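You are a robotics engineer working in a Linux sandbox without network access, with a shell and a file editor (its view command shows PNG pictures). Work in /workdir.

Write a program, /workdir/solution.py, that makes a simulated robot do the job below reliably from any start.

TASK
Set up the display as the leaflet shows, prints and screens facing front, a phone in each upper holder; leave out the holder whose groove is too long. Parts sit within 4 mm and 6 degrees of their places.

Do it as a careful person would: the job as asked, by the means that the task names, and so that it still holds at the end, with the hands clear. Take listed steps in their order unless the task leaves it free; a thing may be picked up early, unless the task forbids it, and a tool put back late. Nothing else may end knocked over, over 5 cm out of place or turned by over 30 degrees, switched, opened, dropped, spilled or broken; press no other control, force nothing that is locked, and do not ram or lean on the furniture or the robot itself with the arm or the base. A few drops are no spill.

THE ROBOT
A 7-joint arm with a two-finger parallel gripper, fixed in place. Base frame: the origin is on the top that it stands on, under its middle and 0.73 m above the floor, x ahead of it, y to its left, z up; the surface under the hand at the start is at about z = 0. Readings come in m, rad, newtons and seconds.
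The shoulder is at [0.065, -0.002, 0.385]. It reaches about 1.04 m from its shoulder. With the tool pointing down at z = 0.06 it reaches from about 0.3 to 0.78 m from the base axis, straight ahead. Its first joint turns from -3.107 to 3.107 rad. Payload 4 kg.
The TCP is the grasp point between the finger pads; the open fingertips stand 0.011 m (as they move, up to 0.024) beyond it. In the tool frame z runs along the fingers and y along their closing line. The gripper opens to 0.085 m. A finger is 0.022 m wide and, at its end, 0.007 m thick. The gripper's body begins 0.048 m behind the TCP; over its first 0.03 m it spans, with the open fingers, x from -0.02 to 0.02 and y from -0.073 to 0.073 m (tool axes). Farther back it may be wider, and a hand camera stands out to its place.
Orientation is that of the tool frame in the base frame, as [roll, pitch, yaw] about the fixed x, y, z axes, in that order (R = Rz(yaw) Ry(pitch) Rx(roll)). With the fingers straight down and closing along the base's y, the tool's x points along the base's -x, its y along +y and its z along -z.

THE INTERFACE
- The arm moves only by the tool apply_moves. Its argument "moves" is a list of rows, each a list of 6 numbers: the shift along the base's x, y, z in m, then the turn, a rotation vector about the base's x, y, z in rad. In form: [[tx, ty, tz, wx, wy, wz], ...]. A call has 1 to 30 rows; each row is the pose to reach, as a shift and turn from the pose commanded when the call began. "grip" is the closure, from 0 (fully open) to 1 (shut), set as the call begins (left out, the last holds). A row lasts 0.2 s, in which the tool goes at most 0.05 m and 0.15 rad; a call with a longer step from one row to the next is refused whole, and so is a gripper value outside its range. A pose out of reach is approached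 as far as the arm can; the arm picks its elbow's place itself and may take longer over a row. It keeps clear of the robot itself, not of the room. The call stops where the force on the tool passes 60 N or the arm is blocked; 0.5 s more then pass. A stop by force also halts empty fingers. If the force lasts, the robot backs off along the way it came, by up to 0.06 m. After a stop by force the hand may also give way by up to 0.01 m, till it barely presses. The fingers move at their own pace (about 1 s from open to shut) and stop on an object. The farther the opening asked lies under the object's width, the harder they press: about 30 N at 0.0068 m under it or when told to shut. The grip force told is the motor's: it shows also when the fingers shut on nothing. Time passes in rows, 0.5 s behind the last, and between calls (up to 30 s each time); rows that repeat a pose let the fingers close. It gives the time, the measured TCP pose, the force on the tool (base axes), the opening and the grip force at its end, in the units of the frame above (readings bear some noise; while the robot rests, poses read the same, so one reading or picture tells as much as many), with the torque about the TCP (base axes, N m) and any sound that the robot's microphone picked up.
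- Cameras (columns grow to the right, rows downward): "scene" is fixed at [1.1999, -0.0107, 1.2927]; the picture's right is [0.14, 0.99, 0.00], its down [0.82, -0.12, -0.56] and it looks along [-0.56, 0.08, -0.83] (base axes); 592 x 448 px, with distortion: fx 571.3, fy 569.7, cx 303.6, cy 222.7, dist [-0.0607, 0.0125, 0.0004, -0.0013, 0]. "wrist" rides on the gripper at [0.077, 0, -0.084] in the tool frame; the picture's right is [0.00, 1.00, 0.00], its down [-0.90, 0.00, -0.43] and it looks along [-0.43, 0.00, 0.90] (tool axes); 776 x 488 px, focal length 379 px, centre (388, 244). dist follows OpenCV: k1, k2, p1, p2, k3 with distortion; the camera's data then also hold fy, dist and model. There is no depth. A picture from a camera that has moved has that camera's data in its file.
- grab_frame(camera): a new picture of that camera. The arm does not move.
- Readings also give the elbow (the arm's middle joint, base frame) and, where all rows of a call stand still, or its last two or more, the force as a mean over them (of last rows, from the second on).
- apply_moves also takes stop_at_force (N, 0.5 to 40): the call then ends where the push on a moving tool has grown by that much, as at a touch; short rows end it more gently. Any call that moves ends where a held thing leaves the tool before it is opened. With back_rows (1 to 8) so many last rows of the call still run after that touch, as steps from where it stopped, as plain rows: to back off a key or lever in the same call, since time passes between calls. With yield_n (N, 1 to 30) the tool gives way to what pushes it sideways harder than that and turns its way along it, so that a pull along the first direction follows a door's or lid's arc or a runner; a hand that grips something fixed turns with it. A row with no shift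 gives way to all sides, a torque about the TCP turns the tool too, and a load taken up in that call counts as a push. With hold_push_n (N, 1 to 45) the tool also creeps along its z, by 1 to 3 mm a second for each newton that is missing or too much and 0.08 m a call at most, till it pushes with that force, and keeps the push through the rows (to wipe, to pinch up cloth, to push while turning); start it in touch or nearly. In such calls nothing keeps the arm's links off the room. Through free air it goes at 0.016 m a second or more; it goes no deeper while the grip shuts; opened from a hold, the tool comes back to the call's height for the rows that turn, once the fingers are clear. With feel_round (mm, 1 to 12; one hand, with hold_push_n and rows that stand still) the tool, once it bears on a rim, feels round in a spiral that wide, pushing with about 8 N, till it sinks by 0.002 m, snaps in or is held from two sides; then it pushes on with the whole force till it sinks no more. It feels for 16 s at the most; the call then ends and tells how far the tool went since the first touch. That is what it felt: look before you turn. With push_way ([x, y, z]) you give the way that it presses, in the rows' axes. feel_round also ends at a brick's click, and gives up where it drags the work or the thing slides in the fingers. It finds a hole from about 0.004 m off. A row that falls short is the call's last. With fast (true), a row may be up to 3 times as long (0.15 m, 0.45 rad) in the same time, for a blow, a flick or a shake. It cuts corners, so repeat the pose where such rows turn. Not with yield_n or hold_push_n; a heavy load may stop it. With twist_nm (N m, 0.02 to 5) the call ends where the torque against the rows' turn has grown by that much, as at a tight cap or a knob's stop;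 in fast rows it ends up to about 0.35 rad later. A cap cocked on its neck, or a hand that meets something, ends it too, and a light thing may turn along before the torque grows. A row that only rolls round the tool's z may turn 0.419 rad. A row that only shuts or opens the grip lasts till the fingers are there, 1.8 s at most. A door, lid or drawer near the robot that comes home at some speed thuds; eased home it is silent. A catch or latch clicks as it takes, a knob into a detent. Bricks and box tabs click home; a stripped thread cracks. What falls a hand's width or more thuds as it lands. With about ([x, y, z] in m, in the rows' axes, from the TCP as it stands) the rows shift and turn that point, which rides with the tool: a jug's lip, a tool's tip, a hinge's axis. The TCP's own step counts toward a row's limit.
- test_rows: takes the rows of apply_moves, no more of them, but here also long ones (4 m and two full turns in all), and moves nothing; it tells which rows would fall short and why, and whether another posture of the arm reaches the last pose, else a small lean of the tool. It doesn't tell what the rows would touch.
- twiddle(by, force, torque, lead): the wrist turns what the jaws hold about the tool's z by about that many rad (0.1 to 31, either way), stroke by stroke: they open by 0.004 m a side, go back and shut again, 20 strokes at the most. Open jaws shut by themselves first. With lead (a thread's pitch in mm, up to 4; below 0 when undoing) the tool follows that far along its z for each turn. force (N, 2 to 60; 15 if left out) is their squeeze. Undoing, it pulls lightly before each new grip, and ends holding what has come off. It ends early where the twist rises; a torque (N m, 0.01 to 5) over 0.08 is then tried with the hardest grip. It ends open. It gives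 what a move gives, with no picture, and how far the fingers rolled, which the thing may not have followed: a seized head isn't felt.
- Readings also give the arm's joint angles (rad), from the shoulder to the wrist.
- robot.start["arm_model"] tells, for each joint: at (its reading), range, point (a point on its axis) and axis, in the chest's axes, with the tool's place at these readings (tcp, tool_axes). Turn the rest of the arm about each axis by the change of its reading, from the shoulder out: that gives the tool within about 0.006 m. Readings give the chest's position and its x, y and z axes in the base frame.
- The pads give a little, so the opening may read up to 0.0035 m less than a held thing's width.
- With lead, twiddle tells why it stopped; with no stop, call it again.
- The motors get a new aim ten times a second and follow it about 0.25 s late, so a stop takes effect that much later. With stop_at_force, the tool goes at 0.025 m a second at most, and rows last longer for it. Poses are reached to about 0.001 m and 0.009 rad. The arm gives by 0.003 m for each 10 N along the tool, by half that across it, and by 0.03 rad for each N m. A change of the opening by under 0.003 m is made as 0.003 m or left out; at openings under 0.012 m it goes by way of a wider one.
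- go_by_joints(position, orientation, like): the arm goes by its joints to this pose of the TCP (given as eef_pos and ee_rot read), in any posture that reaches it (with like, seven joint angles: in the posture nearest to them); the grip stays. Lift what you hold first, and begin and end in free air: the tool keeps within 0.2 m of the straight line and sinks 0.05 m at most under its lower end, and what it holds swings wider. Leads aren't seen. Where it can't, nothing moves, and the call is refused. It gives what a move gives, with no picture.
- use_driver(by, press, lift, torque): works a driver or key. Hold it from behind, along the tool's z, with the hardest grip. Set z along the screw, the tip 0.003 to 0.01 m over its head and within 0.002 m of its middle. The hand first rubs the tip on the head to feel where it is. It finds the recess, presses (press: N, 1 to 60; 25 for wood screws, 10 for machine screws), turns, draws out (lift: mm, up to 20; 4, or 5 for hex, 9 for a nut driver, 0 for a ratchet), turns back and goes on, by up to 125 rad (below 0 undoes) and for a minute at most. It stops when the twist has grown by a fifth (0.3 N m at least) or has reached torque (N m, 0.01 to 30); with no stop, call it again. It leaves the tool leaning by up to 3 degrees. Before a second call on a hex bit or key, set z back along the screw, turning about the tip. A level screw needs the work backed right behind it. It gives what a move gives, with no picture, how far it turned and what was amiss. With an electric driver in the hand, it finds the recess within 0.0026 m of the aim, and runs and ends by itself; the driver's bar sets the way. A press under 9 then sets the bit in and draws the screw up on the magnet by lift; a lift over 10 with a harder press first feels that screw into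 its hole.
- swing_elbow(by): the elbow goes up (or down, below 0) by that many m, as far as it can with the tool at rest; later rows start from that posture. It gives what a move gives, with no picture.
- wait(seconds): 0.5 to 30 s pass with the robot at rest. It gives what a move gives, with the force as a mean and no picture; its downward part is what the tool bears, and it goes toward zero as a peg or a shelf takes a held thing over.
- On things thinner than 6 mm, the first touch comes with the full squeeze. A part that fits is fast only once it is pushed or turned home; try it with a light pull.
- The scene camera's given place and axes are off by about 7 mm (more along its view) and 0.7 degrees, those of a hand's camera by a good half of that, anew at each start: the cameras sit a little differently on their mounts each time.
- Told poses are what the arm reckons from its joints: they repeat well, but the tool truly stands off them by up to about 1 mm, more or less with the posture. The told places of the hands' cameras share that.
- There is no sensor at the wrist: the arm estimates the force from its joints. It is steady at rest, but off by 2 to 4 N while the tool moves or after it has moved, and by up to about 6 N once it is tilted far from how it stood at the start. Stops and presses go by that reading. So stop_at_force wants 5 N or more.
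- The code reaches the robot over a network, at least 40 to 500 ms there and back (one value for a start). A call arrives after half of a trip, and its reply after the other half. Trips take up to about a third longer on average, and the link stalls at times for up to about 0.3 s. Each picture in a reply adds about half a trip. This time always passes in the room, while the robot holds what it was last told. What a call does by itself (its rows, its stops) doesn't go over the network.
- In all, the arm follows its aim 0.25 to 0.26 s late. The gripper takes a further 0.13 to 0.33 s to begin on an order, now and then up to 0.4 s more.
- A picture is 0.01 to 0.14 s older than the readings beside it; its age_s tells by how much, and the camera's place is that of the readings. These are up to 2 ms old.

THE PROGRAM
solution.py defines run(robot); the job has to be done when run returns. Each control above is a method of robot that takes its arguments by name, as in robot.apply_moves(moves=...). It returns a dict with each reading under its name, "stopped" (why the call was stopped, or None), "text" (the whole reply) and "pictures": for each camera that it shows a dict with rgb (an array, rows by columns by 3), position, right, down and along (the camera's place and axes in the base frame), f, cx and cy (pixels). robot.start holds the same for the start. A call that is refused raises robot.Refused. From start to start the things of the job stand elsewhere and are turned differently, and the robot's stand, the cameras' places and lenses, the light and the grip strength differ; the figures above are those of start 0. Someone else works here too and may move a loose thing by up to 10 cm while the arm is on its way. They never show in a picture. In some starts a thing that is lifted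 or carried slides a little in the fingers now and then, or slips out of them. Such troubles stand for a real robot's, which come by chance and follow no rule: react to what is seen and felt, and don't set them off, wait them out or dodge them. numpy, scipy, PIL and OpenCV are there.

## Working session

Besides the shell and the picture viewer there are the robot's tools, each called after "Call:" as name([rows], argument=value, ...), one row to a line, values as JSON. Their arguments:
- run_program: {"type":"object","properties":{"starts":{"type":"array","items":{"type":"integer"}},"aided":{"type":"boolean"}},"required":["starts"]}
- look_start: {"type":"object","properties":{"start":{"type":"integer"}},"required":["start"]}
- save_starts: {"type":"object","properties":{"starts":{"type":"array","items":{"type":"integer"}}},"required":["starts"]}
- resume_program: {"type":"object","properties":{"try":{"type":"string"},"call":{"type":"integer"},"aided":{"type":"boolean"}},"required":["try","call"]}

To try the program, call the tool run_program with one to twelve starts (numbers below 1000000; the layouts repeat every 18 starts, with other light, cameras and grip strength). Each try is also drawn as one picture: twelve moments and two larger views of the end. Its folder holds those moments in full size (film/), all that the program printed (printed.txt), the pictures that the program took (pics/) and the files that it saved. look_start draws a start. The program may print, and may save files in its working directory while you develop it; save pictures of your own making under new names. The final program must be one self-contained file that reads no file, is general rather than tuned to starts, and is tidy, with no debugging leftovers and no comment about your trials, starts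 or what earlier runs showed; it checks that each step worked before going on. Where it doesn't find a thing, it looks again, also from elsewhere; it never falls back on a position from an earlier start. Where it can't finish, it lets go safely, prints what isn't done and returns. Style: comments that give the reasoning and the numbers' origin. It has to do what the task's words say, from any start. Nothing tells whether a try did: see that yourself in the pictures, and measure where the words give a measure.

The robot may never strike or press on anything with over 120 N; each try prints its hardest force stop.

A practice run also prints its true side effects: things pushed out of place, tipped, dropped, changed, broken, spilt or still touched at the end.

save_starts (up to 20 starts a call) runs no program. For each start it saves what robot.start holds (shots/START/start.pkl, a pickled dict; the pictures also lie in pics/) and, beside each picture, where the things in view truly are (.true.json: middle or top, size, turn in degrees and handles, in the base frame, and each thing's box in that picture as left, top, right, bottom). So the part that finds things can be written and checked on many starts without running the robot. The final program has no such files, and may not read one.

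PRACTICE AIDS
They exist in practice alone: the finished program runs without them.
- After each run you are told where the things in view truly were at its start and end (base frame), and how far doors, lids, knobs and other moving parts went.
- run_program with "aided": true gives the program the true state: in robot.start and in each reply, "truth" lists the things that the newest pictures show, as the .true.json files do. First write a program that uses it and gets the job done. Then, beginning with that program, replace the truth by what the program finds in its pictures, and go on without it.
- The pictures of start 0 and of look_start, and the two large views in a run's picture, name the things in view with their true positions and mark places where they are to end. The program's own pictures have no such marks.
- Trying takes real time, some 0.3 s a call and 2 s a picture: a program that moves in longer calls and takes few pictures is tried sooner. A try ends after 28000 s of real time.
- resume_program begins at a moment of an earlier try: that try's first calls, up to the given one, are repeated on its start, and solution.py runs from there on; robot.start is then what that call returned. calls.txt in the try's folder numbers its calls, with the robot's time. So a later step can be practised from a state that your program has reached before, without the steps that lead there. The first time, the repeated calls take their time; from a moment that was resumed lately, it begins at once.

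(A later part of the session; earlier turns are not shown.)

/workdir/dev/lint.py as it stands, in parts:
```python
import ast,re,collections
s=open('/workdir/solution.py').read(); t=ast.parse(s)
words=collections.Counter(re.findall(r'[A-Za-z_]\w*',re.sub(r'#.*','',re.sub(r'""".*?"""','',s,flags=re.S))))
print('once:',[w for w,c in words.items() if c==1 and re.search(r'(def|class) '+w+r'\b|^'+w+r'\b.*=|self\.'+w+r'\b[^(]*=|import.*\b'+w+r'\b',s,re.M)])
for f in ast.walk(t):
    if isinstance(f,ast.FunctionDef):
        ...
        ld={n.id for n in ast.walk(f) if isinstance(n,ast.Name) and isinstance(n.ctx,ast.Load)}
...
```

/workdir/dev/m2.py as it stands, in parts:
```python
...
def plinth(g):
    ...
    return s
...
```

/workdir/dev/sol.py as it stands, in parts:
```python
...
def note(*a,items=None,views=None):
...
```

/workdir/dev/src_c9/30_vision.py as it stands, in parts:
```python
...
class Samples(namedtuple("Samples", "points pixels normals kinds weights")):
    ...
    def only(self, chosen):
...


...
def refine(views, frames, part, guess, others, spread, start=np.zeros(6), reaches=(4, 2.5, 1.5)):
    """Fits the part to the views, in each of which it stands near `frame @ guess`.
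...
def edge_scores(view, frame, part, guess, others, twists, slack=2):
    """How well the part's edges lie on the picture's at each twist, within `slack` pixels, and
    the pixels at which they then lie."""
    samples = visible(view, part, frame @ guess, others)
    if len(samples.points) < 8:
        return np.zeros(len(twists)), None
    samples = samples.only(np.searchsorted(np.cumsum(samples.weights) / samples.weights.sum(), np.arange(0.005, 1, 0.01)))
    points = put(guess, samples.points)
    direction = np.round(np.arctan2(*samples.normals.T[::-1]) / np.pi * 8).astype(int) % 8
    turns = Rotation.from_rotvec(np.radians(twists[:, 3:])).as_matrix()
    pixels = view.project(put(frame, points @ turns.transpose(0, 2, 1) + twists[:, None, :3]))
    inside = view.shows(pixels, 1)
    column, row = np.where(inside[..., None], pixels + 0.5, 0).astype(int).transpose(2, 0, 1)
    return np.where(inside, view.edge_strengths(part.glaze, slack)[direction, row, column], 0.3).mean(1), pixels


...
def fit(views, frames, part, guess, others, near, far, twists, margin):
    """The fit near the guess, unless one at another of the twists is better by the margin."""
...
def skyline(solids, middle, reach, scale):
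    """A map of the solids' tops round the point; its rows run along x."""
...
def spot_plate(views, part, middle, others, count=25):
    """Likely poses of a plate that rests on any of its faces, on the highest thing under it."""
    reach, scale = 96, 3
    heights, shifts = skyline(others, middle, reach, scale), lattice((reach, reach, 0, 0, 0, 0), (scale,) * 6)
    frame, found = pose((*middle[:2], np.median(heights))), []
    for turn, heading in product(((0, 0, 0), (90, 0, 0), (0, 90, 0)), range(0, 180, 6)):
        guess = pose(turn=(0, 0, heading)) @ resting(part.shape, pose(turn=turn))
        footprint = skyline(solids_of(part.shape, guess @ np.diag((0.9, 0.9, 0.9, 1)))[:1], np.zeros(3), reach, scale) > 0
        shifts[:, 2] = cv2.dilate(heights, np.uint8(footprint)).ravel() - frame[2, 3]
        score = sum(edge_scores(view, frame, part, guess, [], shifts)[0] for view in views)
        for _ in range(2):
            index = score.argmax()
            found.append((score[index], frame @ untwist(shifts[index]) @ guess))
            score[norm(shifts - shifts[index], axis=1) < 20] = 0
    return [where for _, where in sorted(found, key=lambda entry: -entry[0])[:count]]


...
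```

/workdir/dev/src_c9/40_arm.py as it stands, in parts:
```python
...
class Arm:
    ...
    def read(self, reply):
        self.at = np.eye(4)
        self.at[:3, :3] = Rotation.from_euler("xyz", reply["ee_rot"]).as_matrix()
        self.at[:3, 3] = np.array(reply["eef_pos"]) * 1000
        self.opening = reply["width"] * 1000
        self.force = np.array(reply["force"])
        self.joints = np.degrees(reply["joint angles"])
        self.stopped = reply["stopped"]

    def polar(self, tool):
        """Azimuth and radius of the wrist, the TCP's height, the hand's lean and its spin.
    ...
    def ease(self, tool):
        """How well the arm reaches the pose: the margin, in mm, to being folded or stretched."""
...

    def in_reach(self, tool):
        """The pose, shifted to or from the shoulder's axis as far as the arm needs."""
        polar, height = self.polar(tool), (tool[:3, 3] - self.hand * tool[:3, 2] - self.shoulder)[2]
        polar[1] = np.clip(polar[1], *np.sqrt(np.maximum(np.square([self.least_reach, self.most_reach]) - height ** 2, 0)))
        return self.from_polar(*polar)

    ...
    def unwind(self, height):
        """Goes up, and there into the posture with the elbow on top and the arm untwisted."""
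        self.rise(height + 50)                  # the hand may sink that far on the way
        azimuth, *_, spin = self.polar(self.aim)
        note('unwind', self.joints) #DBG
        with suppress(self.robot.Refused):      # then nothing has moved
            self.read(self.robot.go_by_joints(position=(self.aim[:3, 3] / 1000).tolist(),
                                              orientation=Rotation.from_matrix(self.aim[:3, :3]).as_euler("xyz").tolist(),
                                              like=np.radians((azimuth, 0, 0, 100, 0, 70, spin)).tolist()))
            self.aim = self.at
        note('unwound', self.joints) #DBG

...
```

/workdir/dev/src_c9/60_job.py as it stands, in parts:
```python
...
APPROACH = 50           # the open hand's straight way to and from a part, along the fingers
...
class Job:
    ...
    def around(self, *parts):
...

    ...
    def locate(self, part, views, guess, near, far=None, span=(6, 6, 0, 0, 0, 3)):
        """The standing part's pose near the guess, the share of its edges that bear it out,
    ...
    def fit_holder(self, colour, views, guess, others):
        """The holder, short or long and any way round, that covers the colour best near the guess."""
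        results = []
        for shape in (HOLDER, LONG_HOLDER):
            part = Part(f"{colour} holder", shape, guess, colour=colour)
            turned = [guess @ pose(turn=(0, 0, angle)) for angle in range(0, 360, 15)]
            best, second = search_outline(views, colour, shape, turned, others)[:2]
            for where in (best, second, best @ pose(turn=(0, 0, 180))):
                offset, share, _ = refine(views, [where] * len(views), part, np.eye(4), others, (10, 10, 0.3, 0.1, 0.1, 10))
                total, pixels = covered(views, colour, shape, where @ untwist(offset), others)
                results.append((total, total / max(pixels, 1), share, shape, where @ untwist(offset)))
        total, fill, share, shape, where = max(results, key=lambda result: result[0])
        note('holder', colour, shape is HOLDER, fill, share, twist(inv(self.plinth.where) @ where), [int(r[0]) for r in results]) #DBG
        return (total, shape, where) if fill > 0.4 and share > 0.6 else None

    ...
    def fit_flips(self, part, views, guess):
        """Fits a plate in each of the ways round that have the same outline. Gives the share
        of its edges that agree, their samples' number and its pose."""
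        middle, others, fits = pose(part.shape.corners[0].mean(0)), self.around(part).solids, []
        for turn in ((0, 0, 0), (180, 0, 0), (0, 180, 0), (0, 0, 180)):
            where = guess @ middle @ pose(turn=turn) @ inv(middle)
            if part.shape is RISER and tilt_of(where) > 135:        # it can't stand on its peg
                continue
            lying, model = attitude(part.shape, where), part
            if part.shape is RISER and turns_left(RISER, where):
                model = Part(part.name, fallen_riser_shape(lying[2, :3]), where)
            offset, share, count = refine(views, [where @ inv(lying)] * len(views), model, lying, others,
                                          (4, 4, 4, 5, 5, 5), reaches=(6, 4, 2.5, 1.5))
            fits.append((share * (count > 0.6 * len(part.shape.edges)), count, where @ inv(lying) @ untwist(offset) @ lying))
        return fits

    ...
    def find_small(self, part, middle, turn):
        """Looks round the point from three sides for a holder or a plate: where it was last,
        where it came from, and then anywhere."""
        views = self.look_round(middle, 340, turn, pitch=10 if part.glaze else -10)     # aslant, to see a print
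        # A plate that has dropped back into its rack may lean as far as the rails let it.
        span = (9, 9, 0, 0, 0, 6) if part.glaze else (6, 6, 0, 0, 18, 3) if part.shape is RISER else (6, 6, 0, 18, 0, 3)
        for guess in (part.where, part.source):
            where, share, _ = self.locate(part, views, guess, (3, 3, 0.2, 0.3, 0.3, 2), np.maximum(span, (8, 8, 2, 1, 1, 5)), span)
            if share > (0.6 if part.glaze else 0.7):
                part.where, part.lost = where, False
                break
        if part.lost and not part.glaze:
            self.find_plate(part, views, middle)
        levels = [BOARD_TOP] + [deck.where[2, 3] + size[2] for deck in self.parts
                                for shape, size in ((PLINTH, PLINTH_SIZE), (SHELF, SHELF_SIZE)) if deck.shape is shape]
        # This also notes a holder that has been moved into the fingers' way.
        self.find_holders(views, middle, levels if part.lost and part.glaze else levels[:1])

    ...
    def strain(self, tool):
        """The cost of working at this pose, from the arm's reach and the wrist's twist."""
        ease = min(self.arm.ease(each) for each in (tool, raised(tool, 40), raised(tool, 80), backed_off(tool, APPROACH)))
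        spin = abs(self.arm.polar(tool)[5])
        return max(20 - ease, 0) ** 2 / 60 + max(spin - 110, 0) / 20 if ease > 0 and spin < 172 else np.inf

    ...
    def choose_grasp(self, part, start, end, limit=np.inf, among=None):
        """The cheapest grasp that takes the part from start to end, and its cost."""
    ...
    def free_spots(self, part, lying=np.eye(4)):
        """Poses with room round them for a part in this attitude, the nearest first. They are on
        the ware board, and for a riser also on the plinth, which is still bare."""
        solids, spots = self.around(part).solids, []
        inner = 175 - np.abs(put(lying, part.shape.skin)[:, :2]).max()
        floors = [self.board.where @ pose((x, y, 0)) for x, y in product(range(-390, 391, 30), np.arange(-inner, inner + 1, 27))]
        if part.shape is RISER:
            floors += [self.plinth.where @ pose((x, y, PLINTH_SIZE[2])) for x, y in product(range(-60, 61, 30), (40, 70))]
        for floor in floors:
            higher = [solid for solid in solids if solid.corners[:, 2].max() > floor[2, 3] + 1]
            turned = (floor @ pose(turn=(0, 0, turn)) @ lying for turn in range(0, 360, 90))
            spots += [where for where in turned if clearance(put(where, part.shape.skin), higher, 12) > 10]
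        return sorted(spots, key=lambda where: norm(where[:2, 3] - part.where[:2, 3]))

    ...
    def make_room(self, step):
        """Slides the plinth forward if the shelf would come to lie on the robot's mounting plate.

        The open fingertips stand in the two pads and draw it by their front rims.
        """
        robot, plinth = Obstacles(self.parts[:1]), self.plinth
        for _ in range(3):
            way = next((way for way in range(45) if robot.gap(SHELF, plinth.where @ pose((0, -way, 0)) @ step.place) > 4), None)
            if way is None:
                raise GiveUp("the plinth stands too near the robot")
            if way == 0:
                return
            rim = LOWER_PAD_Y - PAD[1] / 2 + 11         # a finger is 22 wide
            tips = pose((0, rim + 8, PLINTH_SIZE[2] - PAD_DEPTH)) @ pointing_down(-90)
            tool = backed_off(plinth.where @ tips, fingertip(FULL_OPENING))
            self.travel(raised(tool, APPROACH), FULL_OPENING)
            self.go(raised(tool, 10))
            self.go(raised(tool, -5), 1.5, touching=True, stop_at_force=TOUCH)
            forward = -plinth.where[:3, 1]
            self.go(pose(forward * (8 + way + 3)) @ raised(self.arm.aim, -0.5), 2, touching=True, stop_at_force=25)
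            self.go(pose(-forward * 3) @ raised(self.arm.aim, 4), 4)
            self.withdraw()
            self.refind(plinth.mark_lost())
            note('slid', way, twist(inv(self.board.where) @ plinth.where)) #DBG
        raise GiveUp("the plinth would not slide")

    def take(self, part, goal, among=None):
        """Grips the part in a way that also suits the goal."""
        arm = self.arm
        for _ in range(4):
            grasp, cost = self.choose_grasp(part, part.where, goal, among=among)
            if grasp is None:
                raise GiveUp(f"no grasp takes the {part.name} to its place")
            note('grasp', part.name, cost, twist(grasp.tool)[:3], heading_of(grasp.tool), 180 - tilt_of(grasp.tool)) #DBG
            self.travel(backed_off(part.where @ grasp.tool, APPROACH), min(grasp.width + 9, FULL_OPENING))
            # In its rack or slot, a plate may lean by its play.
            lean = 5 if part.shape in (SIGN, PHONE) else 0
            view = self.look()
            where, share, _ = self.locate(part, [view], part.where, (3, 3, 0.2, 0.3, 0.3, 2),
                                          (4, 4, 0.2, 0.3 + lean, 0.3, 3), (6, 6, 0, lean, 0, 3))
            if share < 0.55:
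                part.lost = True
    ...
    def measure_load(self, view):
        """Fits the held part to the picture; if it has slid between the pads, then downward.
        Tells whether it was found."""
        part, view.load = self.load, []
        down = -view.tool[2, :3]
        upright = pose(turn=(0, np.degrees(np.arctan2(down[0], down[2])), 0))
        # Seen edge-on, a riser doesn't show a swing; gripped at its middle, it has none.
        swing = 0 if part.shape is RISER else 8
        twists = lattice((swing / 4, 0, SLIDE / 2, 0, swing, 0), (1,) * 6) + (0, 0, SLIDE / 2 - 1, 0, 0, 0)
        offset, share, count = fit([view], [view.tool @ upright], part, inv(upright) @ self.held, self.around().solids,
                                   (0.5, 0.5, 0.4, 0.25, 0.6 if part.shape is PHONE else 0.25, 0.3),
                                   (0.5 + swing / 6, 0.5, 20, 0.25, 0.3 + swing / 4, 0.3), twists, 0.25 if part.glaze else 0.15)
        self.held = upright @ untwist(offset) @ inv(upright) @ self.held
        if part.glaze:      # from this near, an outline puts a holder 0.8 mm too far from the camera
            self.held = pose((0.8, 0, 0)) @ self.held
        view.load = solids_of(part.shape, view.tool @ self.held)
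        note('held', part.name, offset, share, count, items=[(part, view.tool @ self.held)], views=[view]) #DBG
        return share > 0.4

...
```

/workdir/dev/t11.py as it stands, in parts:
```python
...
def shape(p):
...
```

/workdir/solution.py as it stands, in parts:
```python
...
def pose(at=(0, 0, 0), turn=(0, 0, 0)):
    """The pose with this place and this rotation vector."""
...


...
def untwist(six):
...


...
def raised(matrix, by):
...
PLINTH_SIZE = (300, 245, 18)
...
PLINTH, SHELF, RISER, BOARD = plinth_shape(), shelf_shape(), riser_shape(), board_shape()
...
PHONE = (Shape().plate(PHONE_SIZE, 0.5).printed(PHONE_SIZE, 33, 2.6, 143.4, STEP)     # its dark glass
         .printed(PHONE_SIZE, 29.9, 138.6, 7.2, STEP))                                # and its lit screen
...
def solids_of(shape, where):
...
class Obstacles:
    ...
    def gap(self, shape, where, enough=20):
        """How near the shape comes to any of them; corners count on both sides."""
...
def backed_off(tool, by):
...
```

```bash
cd /workdir/dev; python3 - <<'E'
def sub(f,pairs):
    p='src/'+f; s=open(p).read()
    for a,b in pairs:
        assert s.count(a)==1,(f,a,s.count(a))
        s=s.replace(a,b)
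    open(p,'w').write(s)
sub('30_vision.py',[
("""    samples = samples.only(np.searchsorted(np.cumsum(samples.weights) / samples.weights.sum(), np.arange(0.005, 1, 0.01)))
""","""    shares = np.cumsum(samples.weights) / samples.weights.sum()
    samples = samples.only(np.searchsorted(shares, np.arange(0.005, 1, 0.01)))      # a hundred, by their weight
"""),
("""        footprint = skyline(solids_of(part.shape, guess @ np.diag((0.9, 0.9, 0.9, 1)))[:1], np.zeros(3), reach, scale) > 0
""","""        shrunk = solids_of(part.shape, guess @ np.diag((0.9, 0.9, 0.9, 1)))[:1]     # it may touch a neighbour
        footprint = skyline(shrunk, np.zeros(3), reach, scale) > 0
""")])
sub('40_arm.py',[
("""        polar[1] = np.clip(polar[1], *np.sqrt(np.maximum(np.square([self.least_reach, self.most_reach]) - height ** 2, 0)))
""","""        radii = np.sqrt(np.maximum(np.square([self.least_reach, self.most_reach]) - height ** 2, 0))
        polar[1] = np.clip(polar[1], *radii)
"""),
("""        with suppress(self.robot.Refused):      # then nothing has moved
            self.read(self.robot.go_by_joints(position=(self.aim[:3, 3] / 1000).tolist(),
                                              orientation=Rotation.from_matrix(self.aim[:3, :3]).as_euler("xyz").tolist(),
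""","""        angles = Rotation.from_matrix(self.aim[:3, :3]).as_euler("xyz")
        with suppress(self.robot.Refused):      # then nothing has moved
            self.read(self.robot.go_by_joints(position=(self.aim[:3, 3] / 1000).tolist(), orientation=angles.tolist(),
"""),
("""        self.force = np.array(reply["force"])
""","""        self.force = np.array(reply["force"]) #DBG
""")])
sub('60_job.py',[
("""                offset, share, _ = refine(views, [where] * len(views), part, np.eye(4), others, (10, 10, 0.3, 0.1, 0.1, 10))
""","""                offset, share, _ = refine(views, [where] * len(views), part, np.eye(4), others,
                                          (10, 10, 0.3, 0.1, 0.1, 10))
"""),
("""            fits.append((share * (count > 0.6 * len(part.shape.edges)), count, where @ inv(lying) @ untwist(offset) @ lying))
""","""            in_sight = count > 0.6 * len(part.shape.edges)
            fits.append((share * in_sight, count, where @ inv(lying) @ untwist(offset) @ lying))
"""),
("""            where, share, _ = self.locate(part, views, guess, (3, 3, 0.2, 0.3, 0.3, 2), np.maximum(span, (8, 8, 2, 1, 1, 5)), span)
""","""            where, share, _ = self.locate(part, views, guess, (3, 3, 0.2, 0.3, 0.3, 2),
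                                          np.maximum(span, (8, 8, 2, 1, 1, 5)), span)
"""),
("""        ease = min(self.arm.ease(each) for each in (tool, raised(tool, 40), raised(tool, 80), backed_off(tool, APPROACH)))
""","""        ease = min(map(self.arm.ease, (tool, raised(tool, 40), raised(tool, 80), backed_off(tool, APPROACH))))
"""),
("""        floors = [self.board.where @ pose((x, y, 0)) for x, y in product(range(-390, 391, 30), np.arange(-inner, inner + 1, 27))]
""","""        floors = [self.board.where @ pose((x, y, 0))
                  for x, y in product(range(-390, 391, 30), np.arange(-inner, inner + 1, 27))]
"""),
("""            floors += [self.plinth.where @ pose((x, y, PLINTH_SIZE[2])) for x, y in product(range(-60, 61, 30), (40, 70))]
""","""            floors += [self.plinth.where @ pose((x, y, PLINTH_SIZE[2]))
                       for x, y in product(range(-60, 61, 30), (40, 70))]
"""),
("""            way = next((way for way in range(45) if robot.gap(SHELF, plinth.where @ pose((0, -way, 0)) @ step.place) > 4), None)
            if way is None:
""","""            clear = (way for way in range(45) if robot.gap(SHELF, plinth.where @ pose((0, -way, 0)) @ step.place) > 4)
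            if (way := next(clear, None)) is None:
"""),
("""            grasp, cost = self.choose_grasp(part, part.where, goal, among=among)
""","""            grasp, _ = self.choose_grasp(part, part.where, goal, among=among)
"""),
("note('grasp', part.name, cost, ","note('grasp', part.name, _, "),
("""        offset, share, count = fit([view], [view.tool @ upright], part, inv(upright) @ self.held, self.around().solids,
                                   (0.5, 0.5, 0.4, 0.25, 0.6 if part.shape is PHONE else 0.25, 0.3),
                                   (0.5 + swing / 6, 0.5, 20, 0.25, 0.3 + swing / 4, 0.3), twists, 0.25 if part.glaze else 0.15)
""","""        near = (0.5, 0.5, 0.4, 0.25, 0.6 if part.shape is PHONE else 0.25, 0.3)
        far = (0.5 + swing / 6, 0.5, 20, 0.25, 0.3 + swing / 4, 0.3)
        offset, share, _ = fit([view], [view.tool @ upright], part, inv(upright) @ self.held, self.around().solids,
                               near, far, twists, 0.25 if part.glaze else 0.15)
"""),
("note('held', part.name, offset, share, count,","note('held', part.name, offset, share, _,"),
])
E
python3 build.py; python3 lint.py; python3 build.py hook.py; python3 -c "import ast;ast.parse(open('/workdir/solution.py').read())"
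```

```text
once: ['run']
1815 lines; >120: []
```

Call:
run_program(starts=[124,125,126,127,128,129,130,131,132,133,134,135], aided=true)

```text
start 124: the program ran to its end; ended at 755 s after 330 calls; force stops 0; side effects: none; picture: runs/047_start124/film.png
truly, at the start (base frame, m): display riser middle [0.383, -0.013, 0.057], turned 135.0 degrees; display riser middle [0.342, 0.028, 0.057], turned 135.0 degrees; display shelf middle [0.607, -0.036, 0.029], turned 53.0 degrees; green sign middle [0.431, 0.074, 0.062], turned 135.0 degrees; dummy phone middle [0.022, 0.327, 0.085], turned 135.0 degrees; yellow phone holder middle [0.113, 0.395, 0.033], turned -148.0 degrees; yellow name tile middle [0.555, 0.141, 0.027], turned 135.0 degrees; dummy phone middle [-0.059, 0.408, 0.085], turned 135.0 degrees; purple phone holder middle [0.138, 0.527, 0.033], turned 45.0 degrees; purple name tile middle [0.502, 0.194, 0.027], turned 135.0 degrees; white phone holder middle [0.201, 0.463, 0.033], turned 45.0 degrees; white name tile middle [0.513, 0.098, 0.027], turned 135.0 degrees; red phone holder middle [-0.004, 0.513, 0.032], turned 45.0 degrees; red name tile middle [0.46, 0.152, 0.027], turned 135.0 degrees; display plinth middle [0.259, 0.224, 0.021], turned 135.0 degrees; display ware board middle [0.274, 0.238, 0.021], turned 135.0 degrees
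truly, at the end (base frame, m): display riser middle [0.326, 0.101, 0.061], turned 135.0 degrees; display riser middle [0.136, 0.292, 0.061], turned 135.0 degrees; display shelf middle [0.231, 0.197, 0.112], turned 135.0 degrees; green sign middle [0.23, 0.198, 0.165], turned 135.0 degrees; dummy phone middle [0.272, 0.117, 0.179], turned 136.0 degrees; yellow phone holder middle [0.282, 0.128, 0.125], turned 46.0 degrees; yellow name tile middle [0.323, 0.17, 0.114], turned 135.0 degrees; dummy phone middle [0.15, 0.237, 0.179], turned 134.0 degrees; purple phone holder middle [0.161, 0.248, 0.125], turned 44.0 degrees; purple name tile middle [0.203, 0.29, 0.114], turned 135.0 degrees; white phone holder middle [0.354, 0.234, 0.048], turned 45.0 degrees; white name tile middle [0.395, 0.275, 0.037], turned 135.0 degrees; red phone holder middle [0.268, 0.319, 0.047], turned 45.0 degrees; red name tile middle [0.31, 0.361, 0.037], turned 135.0 degrees; display plinth middle [0.276, 0.241, 0.021], turned 135.0 degrees; display ware board middle [0.274, 0.239, 0.021], turned 135.0 degrees
The display is set up.

start 125: the program ran to its end; ended at 675 s after 325 calls; force stops 0; side effects: none; picture: runs/047_start125/film.png
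truly, at the start (base frame, m): display riser middle [0.212, -0.38, 0.057], turned 90.0 degrees; display riser middle [0.212, -0.322, 0.057], turned 90.0 degrees; display shelf middle [0.312, -0.493, 0.029], turned 180.0 degrees; green sign middle [0.307, -0.353, 0.062], turned 90.0 degrees; dummy phone middle [0.197, 0.115, 0.085], turned 90.0 degrees; yellow phone holder middle [0.31, 0.085, 0.033], turned 0.0 degrees; yellow name tile middle [0.442, -0.393, 0.027], turned 90.0 degrees; dummy phone middle [0.197, 0.23, 0.085], turned 90.0 degrees; purple phone holder middle [0.42, 0.175, 0.033], turned 0.0 degrees; purple name tile middle [0.442, -0.318, 0.027], turned 90.0 degrees; white phone holder middle [0.42, 0.085, 0.033], turned 0.0 degrees; white name tile middle [0.382, -0.393, 0.027], turned 90.0 degrees; red phone holder middle [0.31, 0.265, 0.032], turned 0.0 degrees; red name tile middle [0.382, -0.318, 0.027], turned 90.0 degrees; display leaflet middle [-0.001, -0.486, 0.133], turned 88.0 degrees
truly, at the end (base frame, m): display riser middle [0.229, -0.26, 0.061], turned 90.0 degrees; display riser middle [0.229, 0.01, 0.061], turned 90.0 degrees; display shelf middle [0.23, -0.125, 0.112], turned 90.0 degrees; green sign middle [0.23, -0.124, 0.165], turned 90.0 degrees; dummy phone middle [0.204, -0.209, 0.179], turned 90.0 degrees; yellow phone holder middle [0.218, -0.21, 0.125], turned 0.0 degrees; yellow name tile middle [0.276, -0.21, 0.114], turned 91.0 degrees; dummy phone middle [0.2, -0.04, 0.179], turned 91.0 degrees; purple phone holder middle [0.216, -0.039, 0.125], turned 1.0 degrees; purple name tile middle [0.276, -0.039, 0.114], turned 90.0 degrees; white phone holder middle [0.343, -0.184, 0.048], turned -1.0 degrees; white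 name tile middle [0.401, -0.185, 0.037], turned 90.0 degrees; red phone holder middle [0.342, -0.064, 0.047], turned 0.0 degrees; red name tile middle [0.401, -0.065, 0.037], turned 90.0 degrees; display plinth middle [0.292, -0.125, 0.021], turned 90.0 degrees; display ware board middle [0.312, -0.125, 0.021], turned 90.0 degrees
The display is set up.

start 126: the program ran to its end; ended at 675 s after 338 calls; force stops 0; side effects: none; picture: runs/047_start126/film.png
truly, at the start (base frame, m): display riser middle [0.454, -0.013, 0.057], turned 135.0 degrees; display riser middle [0.413, 0.028, 0.057], turned 135.0 degrees; display shelf middle [0.605, -0.022, 0.029], turned -135.0 degrees; green sign middle [0.502, 0.074, 0.062], turned 135.0 degrees; dummy phone middle [0.093, 0.327, 0.085], turned 135.0 degrees; yellow phone holder middle [0.194, 0.385, 0.033], turned 45.0 degrees; yellow name tile middle [0.626, 0.141, 0.027], turned 135.0 degrees; dummy phone middle [0.012, 0.408, 0.085], turned 135.0 degrees; purple phone holder middle [0.209, 0.527, 0.033], turned 45.0 degrees; purple name tile middle [0.573, 0.194, 0.027], turned 135.0 degrees; white phone holder middle [0.272, 0.463, 0.033], turned 45.0 degrees; white name tile middle [0.583, 0.098, 0.027], turned 135.0 degrees; red phone holder middle [0.067, 0.513, 0.032], turned 45.0 degrees; red name tile middle [0.53, 0.151, 0.027], turned 135.0 degrees; display plinth middle [0.33, 0.224, 0.021], turned 135.0 degrees; display ware board middle [0.344, 0.238, 0.021], turned 135.0 degrees
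truly, at the end (base frame, m): display riser middle [0.382, 0.084, 0.061], turned 135.0 degrees; display riser middle [0.191, 0.275, 0.061], turned 135.0 degrees; display shelf middle [0.287, 0.18, 0.112], turned 135.0 degrees; green sign middle [0.287, 0.18, 0.165], turned 135.0 degrees; dummy phone middle [0.329, 0.101, 0.179], turned 135.0 degrees; yellow phone holder middle [0.339, 0.111, 0.125], turned 45.0 degrees; yellow name tile middle [0.38, 0.152, 0.114], turned 135.0 degrees; dummy phone middle [0.206, 0.22, 0.179], turned 134.0 degrees; purple phone holder middle [0.217, 0.231, 0.125], turned 44.0 degrees; purple name tile middle [0.26, 0.273, 0.114], turned 135.0 degrees; white phone holder middle [0.409, 0.217, 0.048], turned 45.0 degrees; white name tile middle [0.449, 0.259, 0.037], turned 135.0 degrees; red phone holder middle [0.323, 0.302, 0.047], turned 44.0 degrees; red name tile middle [0.364, 0.344, 0.037], turned 135.0 degrees; display plinth middle [0.33, 0.224, 0.021], turned 135.0 degrees; display ware board middle [0.344, 0.238, 0.021], turned 135.0 degrees
The display is set up.

start 127: the program ran to its end; ended at 646 s after 338 calls; force stops 0; side effects: none; picture: runs/047_start127/film.png
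truly, at the start (base frame, m): display riser middle [0.383, -0.013, 0.057], turned 135.0 degrees; display riser middle [0.342, 0.028, 0.057], turned 135.0 degrees; display shelf middle [0.534, -0.022, 0.029], turned -135.0 degrees; green sign middle [0.431, 0.074, 0.062], turned 135.0 degrees; dummy phone middle [0.022, 0.327, 0.085], turned 135.0 degrees; yellow phone holder middle [0.124, 0.385, 0.033], turned 45.0 degrees; yellow name tile middle [0.555, 0.141, 0.027], turned 135.0 degrees; dummy phone middle [-0.059, 0.408, 0.085], turned 135.0 degrees; purple phone holder middle [0.138, 0.527, 0.033], turned 45.0 degrees; purple name tile middle [0.502, 0.194, 0.027], turned 135.0 degrees; white phone holder middle [0.201, 0.463, 0.033], turned 45.0 degrees; white name tile middle [0.513, 0.098, 0.027], turned 135.0 degrees; red phone holder middle [-0.004, 0.513, 0.032], turned 45.0 degrees; red name tile middle [0.46, 0.152, 0.027], turned 135.0 degrees; display leaflet middle [0.31, -0.227, 0.133], turned 133.0 degrees
truly, at the end (base frame, m): display riser middle [0.327, 0.1, 0.061], turned 135.0 degrees; display riser middle [0.135, 0.291, 0.061], turned 135.0 degrees; display shelf middle [0.231, 0.196, 0.112], turned 135.0 degrees; green sign middle [0.232, 0.197, 0.165], turned 135.0 degrees; dummy phone middle [0.273, 0.117, 0.179], turned 135.0 degrees; yellow phone holder middle [0.283, 0.127, 0.125], turned 45.0 degrees; yellow name tile middle [0.324, 0.169, 0.114], turned 135.0 degrees; dummy phone middle [0.15, 0.235, 0.179], turned 136.0 degrees; purple phone holder middle [0.161, 0.246, 0.125], turned 46.0 degrees; purple name tile middle [0.204, 0.289, 0.114], turned 135.0 degrees; white phone holder middle [0.353, 0.233, 0.048], turned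 45.0 degrees; white name tile middle [0.395, 0.275, 0.037], turned 135.0 degrees; red phone holder middle [0.268, 0.318, 0.047], turned 45.0 degrees; red name tile middle [0.309, 0.36, 0.037], turned 135.0 degrees; display plinth middle [0.275, 0.241, 0.021], turned 135.0 degrees; display ware board middle [0.274, 0.239, 0.021], turned 135.0 degrees
The display is set up.

start 128: the program ran to its end; ended at 600 s after 320 calls; force stops 0; side effects: none; picture: runs/047_start128/film.png
truly, at the start (base frame, m): display riser middle [0.489, -0.048, 0.057], turned 135.0 degrees; display riser middle [0.448, -0.007, 0.057], turned 135.0 degrees; display shelf middle [0.64, -0.057, 0.029], turned -135.0 degrees; green sign middle [0.537, 0.038, 0.062], turned 135.0 degrees; dummy phone middle [0.129, 0.291, 0.085], turned 135.0 degrees; yellow phone holder middle [0.232, 0.345, 0.033], turned -125.0 degrees; yellow name tile middle [0.661, 0.106, 0.027], turned 135.0 degrees; dummy phone middle [0.047, 0.373, 0.085], turned 135.0 degrees; purple phone holder middle [0.244, 0.492, 0.033], turned 45.0 degrees; purple name tile middle [0.608, 0.159, 0.027], turned 135.0 degrees; white phone holder middle [0.307, 0.428, 0.033], turned 45.0 degrees; white name tile middle [0.619, 0.063, 0.027], turned 135.0 degrees; red phone holder middle [0.098, 0.465, 0.032], turned -20.0 degrees; red name tile middle [0.566, 0.116, 0.027], turned 135.0 degrees; display plinth middle [0.365, 0.189, 0.021], turned 135.0 degrees; display ware board middle [0.38, 0.203, 0.021], turned 135.0 degrees
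truly, at the end (base frame, m): display riser middle [0.416, 0.048, 0.061], turned 135.0 degrees; display riser middle [0.226, 0.24, 0.061], turned 135.0 degrees; display shelf middle [0.322, 0.145, 0.112], turned 135.0 degrees; green sign middle [0.322, 0.144, 0.165], turned 135.0 degrees; dummy phone middle [0.362, 0.065, 0.179], turned 134.0 degrees; yellow phone holder middle [0.372, 0.075, 0.125], turned 44.0 degrees; yellow name tile middle [0.414, 0.117, 0.114], turned 135.0 degrees; dummy phone middle [0.241, 0.184, 0.179], turned 136.0 degrees; purple phone holder middle [0.251, 0.195, 0.125], turned 46.0 degrees; purple name tile middle [0.294, 0.237, 0.114], turned 135.0 degrees; white phone holder middle [0.443, 0.182, 0.048], turned 45.0 degrees; white name tile middle [0.485, 0.223, 0.037], turned 135.0 degrees; red phone holder middle [0.358, 0.266, 0.047], turned 45.0 degrees; red name tile middle [0.4, 0.308, 0.037], turned 135.0 degrees; display plinth middle [0.366, 0.189, 0.021], turned 135.0 degrees; display ware board middle [0.38, 0.203, 0.021], turned 135.0 degrees
The display is set up.

start 129: the program ran to its end; ended at 613 s after 329 calls; force stops 0; side effects: none; picture: runs/047_start129/film.png
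truly, at the start (base frame, m): display riser middle [0.383, -0.013, 0.057], turned 135.0 degrees; display riser middle [0.342, 0.028, 0.057], turned 135.0 degrees; display shelf middle [0.564, -0.069, 0.029], turned 37.0 degrees; green sign middle [0.431, 0.074, 0.062], turned 135.0 degrees; dummy phone middle [0.022, 0.327, 0.085], turned 135.0 degrees; yellow phone holder middle [0.124, 0.385, 0.033], turned 45.0 degrees; yellow name tile middle [0.555, 0.141, 0.027], turned 135.0 degrees; dummy phone middle [-0.059, 0.408, 0.085], turned 135.0 degrees; purple phone holder middle [0.138, 0.527, 0.033], turned 45.0 degrees; purple name tile middle [0.502, 0.194, 0.027], turned 135.0 degrees; white phone holder middle [0.201, 0.463, 0.033], turned 45.0 degrees; white name tile middle [0.513, 0.098, 0.027], turned 135.0 degrees; red phone holder middle [-0.009, 0.495, 0.032], turned 139.0 degrees; red name tile middle [0.46, 0.152, 0.027], turned 135.0 degrees; display plinth middle [0.259, 0.224, 0.021], turned 135.0 degrees; display ware board middle [0.274, 0.238, 0.021], turned 135.0 degrees
truly, at the end (base frame, m): display riser middle [0.327, 0.101, 0.061], turned 135.0 degrees; display riser middle [0.137, 0.293, 0.061], turned 135.0 degrees; display shelf middle [0.232, 0.198, 0.112], turned 135.0 degrees; green sign middle [0.231, 0.198, 0.165], turned 135.0 degrees; dummy phone middle [0.273, 0.118, 0.179], turned 135.0 degrees; yellow phone holder middle [0.283, 0.128, 0.125], turned 45.0 degrees; yellow name tile middle [0.324, 0.17, 0.114], turned 135.0 degrees; dummy phone middle [0.151, 0.238, 0.179], turned 135.0 degrees; purple phone holder middle [0.162, 0.249, 0.125], turned 45.0 degrees; purple name tile middle [0.205, 0.291, 0.114], turned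 135.0 degrees; white phone holder middle [0.355, 0.235, 0.048], turned 45.0 degrees; white name tile middle [0.396, 0.276, 0.037], turned 135.0 degrees; red phone holder middle [0.269, 0.32, 0.047], turned 44.0 degrees; red name tile middle [0.311, 0.361, 0.037], turned 135.0 degrees; display plinth middle [0.277, 0.242, 0.021], turned 135.0 degrees; display ware board middle [0.274, 0.239, 0.021], turned 135.0 degrees
The display is set up.

start 130: the program ran to its end; ended at 640 s after 333 calls; force stops 0; side effects: none; picture: runs/047_start130/film.png
truly, at the start (base frame, m): display riser middle [0.212, -0.33, 0.057], turned 90.0 degrees; display riser middle [0.212, -0.272, 0.057], turned 90.0 degrees; display shelf middle [0.339, -0.496, 0.029], turned 21.0 degrees; green sign middle [0.307, -0.303, 0.062], turned 90.0 degrees; dummy phone middle [0.197, 0.165, 0.085], turned 90.0 degrees; yellow phone holder middle [0.31, 0.135, 0.033], turned 0.0 degrees; yellow name tile middle [0.442, -0.343, 0.027], turned 90.0 degrees; dummy phone middle [0.197, 0.28, 0.085], turned 90.0 degrees; purple phone holder middle [0.391, 0.217, 0.033], turned -11.0 degrees; purple name tile middle [0.442, -0.268, 0.027], turned 90.0 degrees; white phone holder middle [0.42, 0.135, 0.033], turned 0.0 degrees; white name tile middle [0.382, -0.343, 0.027], turned 90.0 degrees; red phone holder middle [0.297, 0.316, 0.032], turned -46.0 degrees; red name tile middle [0.382, -0.268, 0.027], turned 90.0 degrees; display plinth middle [0.292, -0.075, 0.021], turned 90.0 degrees; display ware board middle [0.312, -0.075, 0.021], turned 90.0 degrees
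truly, at the end (base frame, m): display riser middle [0.229, -0.21, 0.061], turned 90.0 degrees; display riser middle [0.229, 0.06, 0.061], turned 90.0 degrees; display shelf middle [0.23, -0.075, 0.112], turned 90.0 degrees; green sign middle [0.229, -0.075, 0.165], turned 90.0 degrees; dummy phone middle [0.203, -0.161, 0.179], turned 90.0 degrees; yellow phone holder middle [0.217, -0.161, 0.125], turned 0.0 degrees; yellow name tile middle [0.276, -0.16, 0.114], turned 90.0 degrees; dummy phone middle [0.202, 0.009, 0.179], turned 91.0 degrees; purple phone holder middle [0.217, 0.009, 0.125], turned 1.0 degrees; purple name tile middle [0.276, 0.009, 0.114], turned 90.0 degrees; white phone holder middle [0.342, -0.136, 0.048], turned 0.0 degrees; white name tile middle [0.4, -0.135, 0.037], turned 90.0 degrees; red phone holder middle [0.341, -0.016, 0.047], turned -1.0 degrees; red name tile middle [0.4, -0.015, 0.037], turned 90.0 degrees; display plinth middle [0.292, -0.075, 0.021], turned 90.0 degrees; display ware board middle [0.312, -0.075, 0.021], turned 90.0 degrees
The display is set up.

start 131: the program ran to its end; ended at 699 s after 402 calls; force stops 0; side effects: none; picture: runs/047_start131/film.png
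truly, at the start (base frame, m): display riser middle [0.212, -0.28, 0.057], turned 90.0 degrees; display riser middle [0.212, -0.222, 0.057], turned 90.0 degrees; display shelf middle [0.312, -0.393, 0.029], turned 180.0 degrees; green sign middle [0.307, -0.253, 0.062], turned 90.0 degrees; dummy phone middle [0.197, 0.215, 0.085], turned 90.0 degrees; yellow phone holder middle [0.31, 0.185, 0.033], turned 0.0 degrees; yellow name tile middle [0.442, -0.293, 0.027], turned 90.0 degrees; dummy phone middle [0.197, 0.33, 0.085], turned 90.0 degrees; purple phone holder middle [0.42, 0.275, 0.033], turned 0.0 degrees; purple name tile middle [0.442, -0.218, 0.027], turned 90.0 degrees; white phone holder middle [0.42, 0.185, 0.033], turned 0.0 degrees; white name tile middle [0.382, -0.293, 0.027], turned 90.0 degrees; red phone holder middle [0.304, 0.376, 0.032], turned -92.0 degrees; red name tile middle [0.382, -0.218, 0.027], turned 90.0 degrees; display plinth middle [0.292, -0.025, 0.021], turned 90.0 degrees; display ware board middle [0.312, -0.025, 0.021], turned 90.0 degrees
truly, at the end (base frame, m): display riser middle [0.23, -0.159, 0.061], turned 90.0 degrees; display shelf middle [0.23, -0.024, 0.112], turned 90.0 degrees; green sign middle [0.231, -0.024, 0.165], turned 90.0 degrees; dummy phone middle [0.203, -0.109, 0.179], turned 90.0 degrees; yellow phone holder middle [0.217, -0.108, 0.125], turned 0.0 degrees; yellow name tile middle [0.276, -0.108, 0.114], turned 90.0 degrees; dummy phone middle [0.201, 0.062, 0.179], turned 88.0 degrees; purple phone holder middle [0.217, 0.062, 0.125], turned -2.0 degrees; purple name tile middle [0.277, 0.062, 0.114], turned 90.0 degrees; white phone holder middle [0.343, -0.085, 0.048], turned 0.0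 degrees; white name tile middle [0.4, -0.085, 0.037], turned 90.0 degrees; red phone holder middle [0.342, 0.036, 0.047], turned -1.0 degrees; red name tile middle [0.4, 0.036, 0.037], turned 90.0 degrees; display plinth middle [0.293, -0.025, 0.021], turned 90.0 degrees; display ware board middle [0.312, -0.025, 0.021], turned 90.0 degrees
riser: it slid in the fingers
The display is set up.

start 132: the program ran to its end; ended at 624 s after 319 calls; force stops 0; side effects: none; picture: runs/047_start132/film.png
truly, at the start (base frame, m): display riser middle [0.454, -0.013, 0.057], turned 135.0 degrees; display riser middle [0.413, 0.028, 0.057], turned 135.0 degrees; display shelf middle [0.605, -0.022, 0.029], turned -135.0 degrees; green sign middle [0.502, 0.074, 0.062], turned 135.0 degrees; dummy phone middle [0.093, 0.327, 0.085], turned 135.0 degrees; yellow phone holder middle [0.194, 0.385, 0.033], turned 45.0 degrees; yellow name tile middle [0.626, 0.141, 0.027], turned 135.0 degrees; dummy phone middle [0.012, 0.408, 0.085], turned 135.0 degrees; purple name tile middle [0.573, 0.194, 0.027], turned 135.0 degrees; white phone holder middle [0.272, 0.463, 0.033], turned 45.0 degrees; white name tile middle [0.583, 0.099, 0.027], turned 135.0 degrees; red phone holder middle [0.067, 0.513, 0.032], turned 45.0 degrees; red name tile middle [0.53, 0.152, 0.027], turned 135.0 degrees; display ware board middle [0.344, 0.238, 0.021], turned 135.0 degrees; display plinth middle [0.33, 0.224, 0.021], turned 135.0 degrees
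truly, at the end (base frame, m): display riser middle [0.381, 0.085, 0.061], turned 135.0 degrees; display shelf middle [0.286, 0.18, 0.112], turned 135.0 degrees; green sign middle [0.286, 0.18, 0.165], turned 135.0 degrees; dummy phone middle [0.328, 0.1, 0.179], turned 135.0 degrees; yellow phone holder middle [0.338, 0.11, 0.125], turned 45.0 degrees; yellow name tile middle [0.378, 0.153, 0.114], turned 135.0 degrees; dummy phone middle [0.205, 0.219, 0.179], turned 135.0 degrees; purple phone holder middle [0.216, 0.231, 0.125], turned 45.0 degrees; purple name tile middle [0.259, 0.273, 0.114], turned 135.0 degrees; white phone holder middle [0.407, 0.217, 0.048], turned 45.0 degrees; white name tile middle [0.449, 0.259, 0.037], turned 135.0 degrees; red phone holder middle [0.322, 0.303, 0.047], turned 45.0 degrees; red name tile middle [0.365, 0.343, 0.037], turned 135.0 degrees; display plinth middle [0.33, 0.224, 0.021], turned 135.0 degrees; display ware board middle [0.344, 0.238, 0.021], turned 135.0 degrees
The display is set up.

start 133: the program ran to its end; ended at 663 s after 353 calls; force stops 0; side effects: none; picture: runs/047_start133/film.png
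truly, at the start (base frame, m): display riser middle [0.454, -0.013, 0.057], turned 135.0 degrees; display riser middle [0.413, 0.028, 0.057], turned 135.0 degrees; display shelf middle [0.605, -0.022, 0.029], turned -135.0 degrees; green sign middle [0.502, 0.074, 0.062], turned 135.0 degrees; dummy phone middle [0.093, 0.327, 0.085], turned 135.0 degrees; yellow phone holder middle [0.194, 0.385, 0.033], turned 45.0 degrees; yellow name tile middle [0.626, 0.141, 0.027], turned 135.0 degrees; dummy phone middle [0.012, 0.408, 0.085], turned 135.0 degrees; purple phone holder middle [0.204, 0.504, 0.033], turned -128.0 degrees; purple name tile middle [0.573, 0.194, 0.027], turned 135.0 degrees; white phone holder middle [0.272, 0.463, 0.033], turned 45.0 degrees; white name tile middle [0.583, 0.098, 0.027], turned 135.0 degrees; red phone holder middle [0.072, 0.495, 0.032], turned 31.0 degrees; red name tile middle [0.53, 0.151, 0.027], turned 135.0 degrees; display plinth middle [0.33, 0.224, 0.021], turned 135.0 degrees; display ware board middle [0.344, 0.238, 0.021], turned 135.0 degrees
truly, at the end (base frame, m): display riser middle [0.381, 0.084, 0.061], turned 135.0 degrees; display shelf middle [0.286, 0.181, 0.112], turned 135.0 degrees; green sign middle [0.286, 0.181, 0.165], turned 135.0 degrees; dummy phone middle [0.326, 0.1, 0.179], turned 135.0 degrees; yellow phone holder middle [0.337, 0.11, 0.125], turned 45.0 degrees; yellow name tile middle [0.379, 0.153, 0.114], turned 135.0 degrees; dummy phone middle [0.206, 0.222, 0.179], turned 134.0 degrees; purple phone holder middle [0.217, 0.233, 0.125], turned 44.0 degrees; purple name tile middle [0.259, 0.273, 0.114], turned 135.0 degrees; white phone holder middle [0.408, 0.217, 0.048],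 turned 45.0 degrees; white name tile middle [0.45, 0.258, 0.037], turned 135.0 degrees; red phone holder middle [0.323, 0.302, 0.047], turned 44.0 degrees; red name tile middle [0.364, 0.343, 0.037], turned 135.0 degrees; display plinth middle [0.33, 0.224, 0.021], turned 135.0 degrees; display ware board middle [0.344, 0.238, 0.021], turned 135.0 degrees
The display is set up.

start 134: the program ran to its end; ended at 640 s after 348 calls; force stops 0; side effects: none; picture: runs/047_start134/film.png
truly, at the start (base frame, m): display riser middle [0.454, -0.013, 0.057], turned 135.0 degrees; display riser middle [0.413, 0.028, 0.057], turned 135.0 degrees; display shelf middle [0.628, -0.044, 0.029], turned 43.0 degrees; green sign middle [0.502, 0.074, 0.062], turned 135.0 degrees; dummy phone middle [0.093, 0.327, 0.085], turned 135.0 degrees; yellow phone holder middle [0.194, 0.385, 0.033], turned 45.0 degrees; yellow name tile middle [0.626, 0.141, 0.027], turned 135.0 degrees; dummy phone middle [0.012, 0.408, 0.085], turned 135.0 degrees; purple phone holder middle [0.209, 0.527, 0.033], turned 45.0 degrees; purple name tile middle [0.573, 0.194, 0.027], turned 135.0 degrees; white phone holder middle [0.272, 0.463, 0.033], turned 45.0 degrees; white name tile middle [0.583, 0.098, 0.027], turned 135.0 degrees; red phone holder middle [0.067, 0.513, 0.032], turned 45.0 degrees; red name tile middle [0.53, 0.151, 0.027], turned 135.0 degrees; display plinth middle [0.33, 0.224, 0.021], turned 135.0 degrees; display ware board middle [0.344, 0.238, 0.021], turned 135.0 degrees
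truly, at the end (base frame, m): display riser middle [0.382, 0.084, 0.061], turned 135.0 degrees; display riser middle [0.191, 0.275, 0.061], turned 135.0 degrees; display shelf middle [0.286, 0.181, 0.112], turned 135.0 degrees; green sign middle [0.287, 0.181, 0.165], turned 135.0 degrees; dummy phone middle [0.328, 0.101, 0.179], turned 136.0 degrees; yellow phone holder middle [0.339, 0.111, 0.125], turned 45.0 degrees; yellow name tile middle [0.379, 0.153, 0.114], turned 135.0 degrees; dummy phone middle [0.207, 0.22, 0.179], turned 135.0 degrees; purple phone holder middle [0.217, 0.232, 0.125], turned 45.0 degrees; purple name tile middle [0.259, 0.274, 0.114], turned 135.0 degrees; white phone holder middle [0.409, 0.217, 0.048], turned 45.0 degrees; white name tile middle [0.45, 0.259, 0.037], turned 135.0 degrees; red phone holder middle [0.322, 0.302, 0.047], turned 44.0 degrees; red name tile middle [0.364, 0.343, 0.037], turned 135.0 degrees; display plinth middle [0.331, 0.224, 0.021], turned 135.0 degrees; display ware board middle [0.344, 0.238, 0.021], turned 135.0 degrees
purple holder: it slipped out of the fingers
The display is set up.

start 135: the program ran to its end; ended at 732 s after 357 calls; force stops 0; side effects: none; picture: runs/047_start135/film.png
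truly, at the start (base frame, m): display riser middle [0.212, -0.38, 0.057], turned 90.0 degrees; display riser middle [0.212, -0.322, 0.057], turned 90.0 degrees; display shelf middle [0.357, -0.55, 0.029], turned 169.0 degrees; green sign middle [0.307, -0.353, 0.062], turned 90.0 degrees; dummy phone middle [0.197, 0.115, 0.085], turned 90.0 degrees; yellow phone holder middle [0.31, 0.085, 0.033], turned 0.0 degrees; yellow name tile middle [0.442, -0.393, 0.027], turned 90.0 degrees; dummy phone middle [0.197, 0.23, 0.085], turned 90.0 degrees; purple phone holder middle [0.388, 0.179, 0.033], turned 102.0 degrees; purple name tile middle [0.442, -0.318, 0.027], turned 90.0 degrees; white phone holder middle [0.42, 0.085, 0.033], turned 0.0 degrees; white name tile middle [0.382, -0.393, 0.027], turned 90.0 degrees; red phone holder middle [0.31, 0.265, 0.032], turned 0.0 degrees; red name tile middle [0.382, -0.318, 0.027], turned 90.0 degrees; display ware board middle [0.312, -0.125, 0.021], turned 90.0 degrees; display plinth middle [0.292, -0.125, 0.021], turned 90.0 degrees
truly, at the end (base frame, m): display riser middle [0.229, -0.26, 0.061], turned 90.0 degrees; display riser middle [0.229, 0.01, 0.061], turned 90.0 degrees; display shelf middle [0.229, -0.124, 0.112], turned 90.0 degrees; green sign middle [0.229, -0.124, 0.165], turned 90.0 degrees; dummy phone middle [0.202, -0.208, 0.179], turned 89.0 degrees; yellow phone holder middle [0.216, -0.209, 0.125], turned -1.0 degrees; yellow name tile middle [0.275, -0.209, 0.114], turned 90.0 degrees; dummy phone middle [0.201, -0.037, 0.179], turned 89.0 degrees; purple phone holder middle [0.216, -0.038, 0.125], turned -1.0 degrees; purple name tile middle [0.276, -0.039, 0.114], turned 89.0 degrees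; white phone holder middle [0.343, -0.184, 0.048], turned 0.0 degrees; white name tile middle [0.4, -0.184, 0.037], turned 90.0 degrees; red phone holder middle [0.342, -0.064, 0.047], turned -1.0 degrees; red name tile middle [0.4, -0.065, 0.037], turned 90.0 degrees; display plinth middle [0.292, -0.125, 0.021], turned 90.0 degrees; display ware board middle [0.312, -0.125, 0.021], turned 90.0 degrees
The display is set up.
```

```bash
cd /workdir/dev; python3 verdict.py $(for s in $(seq 124 135); do echo 047_start$s; done) | grep -v "LOW ELBOW"; python3 t44.py 047 | cut -c1-100;  for s in $(seq 124 135); do python3 events.py 047_start$s | grep -v "IN HAND" | cut -c1-150; done
```

```text
== 047_start124 331 all within 2.4 mm / 2 deg
== 047_start125 326 all within 2.4 mm / 2 deg
== 047_start126 339 purple name tile [-0.9 -2.7  0. ] yaw 0 tilt 0; dummy phone [-1.3 -2.3  0. ] yaw 0 tilt 20
== 047_start127 339 dummy phone [-0.9  2.6  0. ] yaw 1 tilt 21
== 047_start128 321 all within 2.4 mm / 2 deg
== 047_start129 330 all within 2.4 mm / 2 deg
== 047_start130 334 all within 2.4 mm / 2 deg
== 047_start131 403 purple name tile [ 2.  -1.5  0. ] yaw 0 tilt 0; dummy phone [2. 2. 0.] yaw -2 tilt 21
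    61 TROUBLE riser it slid in the fingers
== 047_start132 320 all within 2.4 mm / 2 deg
== 047_start133 354 all within 2.4 mm / 2 deg
== 047_start134 349 all within 2.4 mm / 2 deg
    132 STOP stopped in row 7: the held thing left the tool; the commanded pose is now the measured one
    133 TROUBLE purple holder it slipped out of the fingers
== 047_start135 358 dummy phone [3. 1. 0.] yaw -1 tilt 21
display shelf  12 plinth [ 0.3 -1.1] [0.7 0.5] max 2.1 | base [ 0.3 -1.1] [0.7 0.5] max 2.1 | true-m
green sign     12 plinth [ 0.5 -1.2] [0.9 0.7] max 2.2 | base [ 0.1 -0.1] [0.6 0.7] max 1.4 | true-m
yellow phone h 12 plinth [-0.1 -0.3] [1.  0.9] max 2.3 | base [-0.5  0.9] [0.8 0.7] max 2.5 | true-m
purple phone h 12 plinth [0.8 0.2] [0.9 1. ] max 2.3 | base [0.4 1.4] [0.6 0.7] max 2.9 | true-meas 
white phone ho 12 plinth [ 0.  -0.2] [0.7 0.5] max 1.5 | base [ 0.  -0.2] [0.7 0.5] max 1.5 | true-m
red phone hold 12 plinth [0.5 0.4] [0.8 0.5] max 2.0 | base [0.5 0.4] [0.8 0.5] max 2.0 | true-meas 
yellow name ti 12 plinth [ 0.5 -1. ] [0.9 0.6] max 2.3 | base [0.1 0.1] [0.5 0.4] max 1.0 | true-mea
purple name ti 12 plinth [ 0.3 -1.5] [0.9 0.6] max 2.8 | base [-0.  -0.4] [0.6 0.5] max 1.4 | true-m
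white name til 12 plinth [ 0.1 -0.4] [0.5 0.6] max 1.2 | base [ 0.1 -0.4] [0.5 0.6] max 1.2 | true-m
red name tile  12 plinth [ 0.3 -0.2] [0.5 0.6] max 1.4 | base [ 0.3 -0.2] [0.5 0.6] max 1.4 | true-m
dummy phone    12 plinth [-0.  -0.5] [1. 1.] max 2.6 | base [ 0.1 -0.2] [0.6 0.3] max 1.1 | true-mea
dummy phone    12 plinth [0.5 1.3] [1.2 1. ] max 3.2 | base [-0.2  1. ] [0.6 0.4] max 1.9 | true-mea
== 047_start124 331
  29 MOVED display plinth [259. 224.  21.] 135.0 0 -> [275. 241.  21.] 135.0 0 hand at 72 79
== 047_start125 326
== 047_start126 339
== 047_start127 339
  29 MOVED display plinth [259. 224.  21.] 135.0 0 -> [275. 240.  21.] 135.0 0 hand at 72 79
  116 MOVED green sign [228. 194. 165.] 135.0 5 -> [232. 197. 165.] 135.0 0 hand at 59 59
== 047_start128 321
== 047_start129 330
  29 MOVED display plinth [259. 224.  21.] 135.0 0 -> [277. 242.  21.] 135.0 0 hand at 72 80
== 047_start130 334
== 047_start131 403
== 047_start132 320
== 047_start133 354
  201 MOVED purple phone holder [217. 232. 125.] 45.0 0 -> [222. 237. 125.] 44.0 1 hand at 180 178
  301 MOVED purple phone holder [217. 232. 125.] 45.0 0 -> [214. 229. 125.] 44.0 0 hand at 220 204
  342 MOVED purple phone holder [215. 230. 125.] 45.0 0 -> [217. 233. 125.] 44.0 0 hand at 113 113
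== 047_start134 349
== 047_start135 358
```

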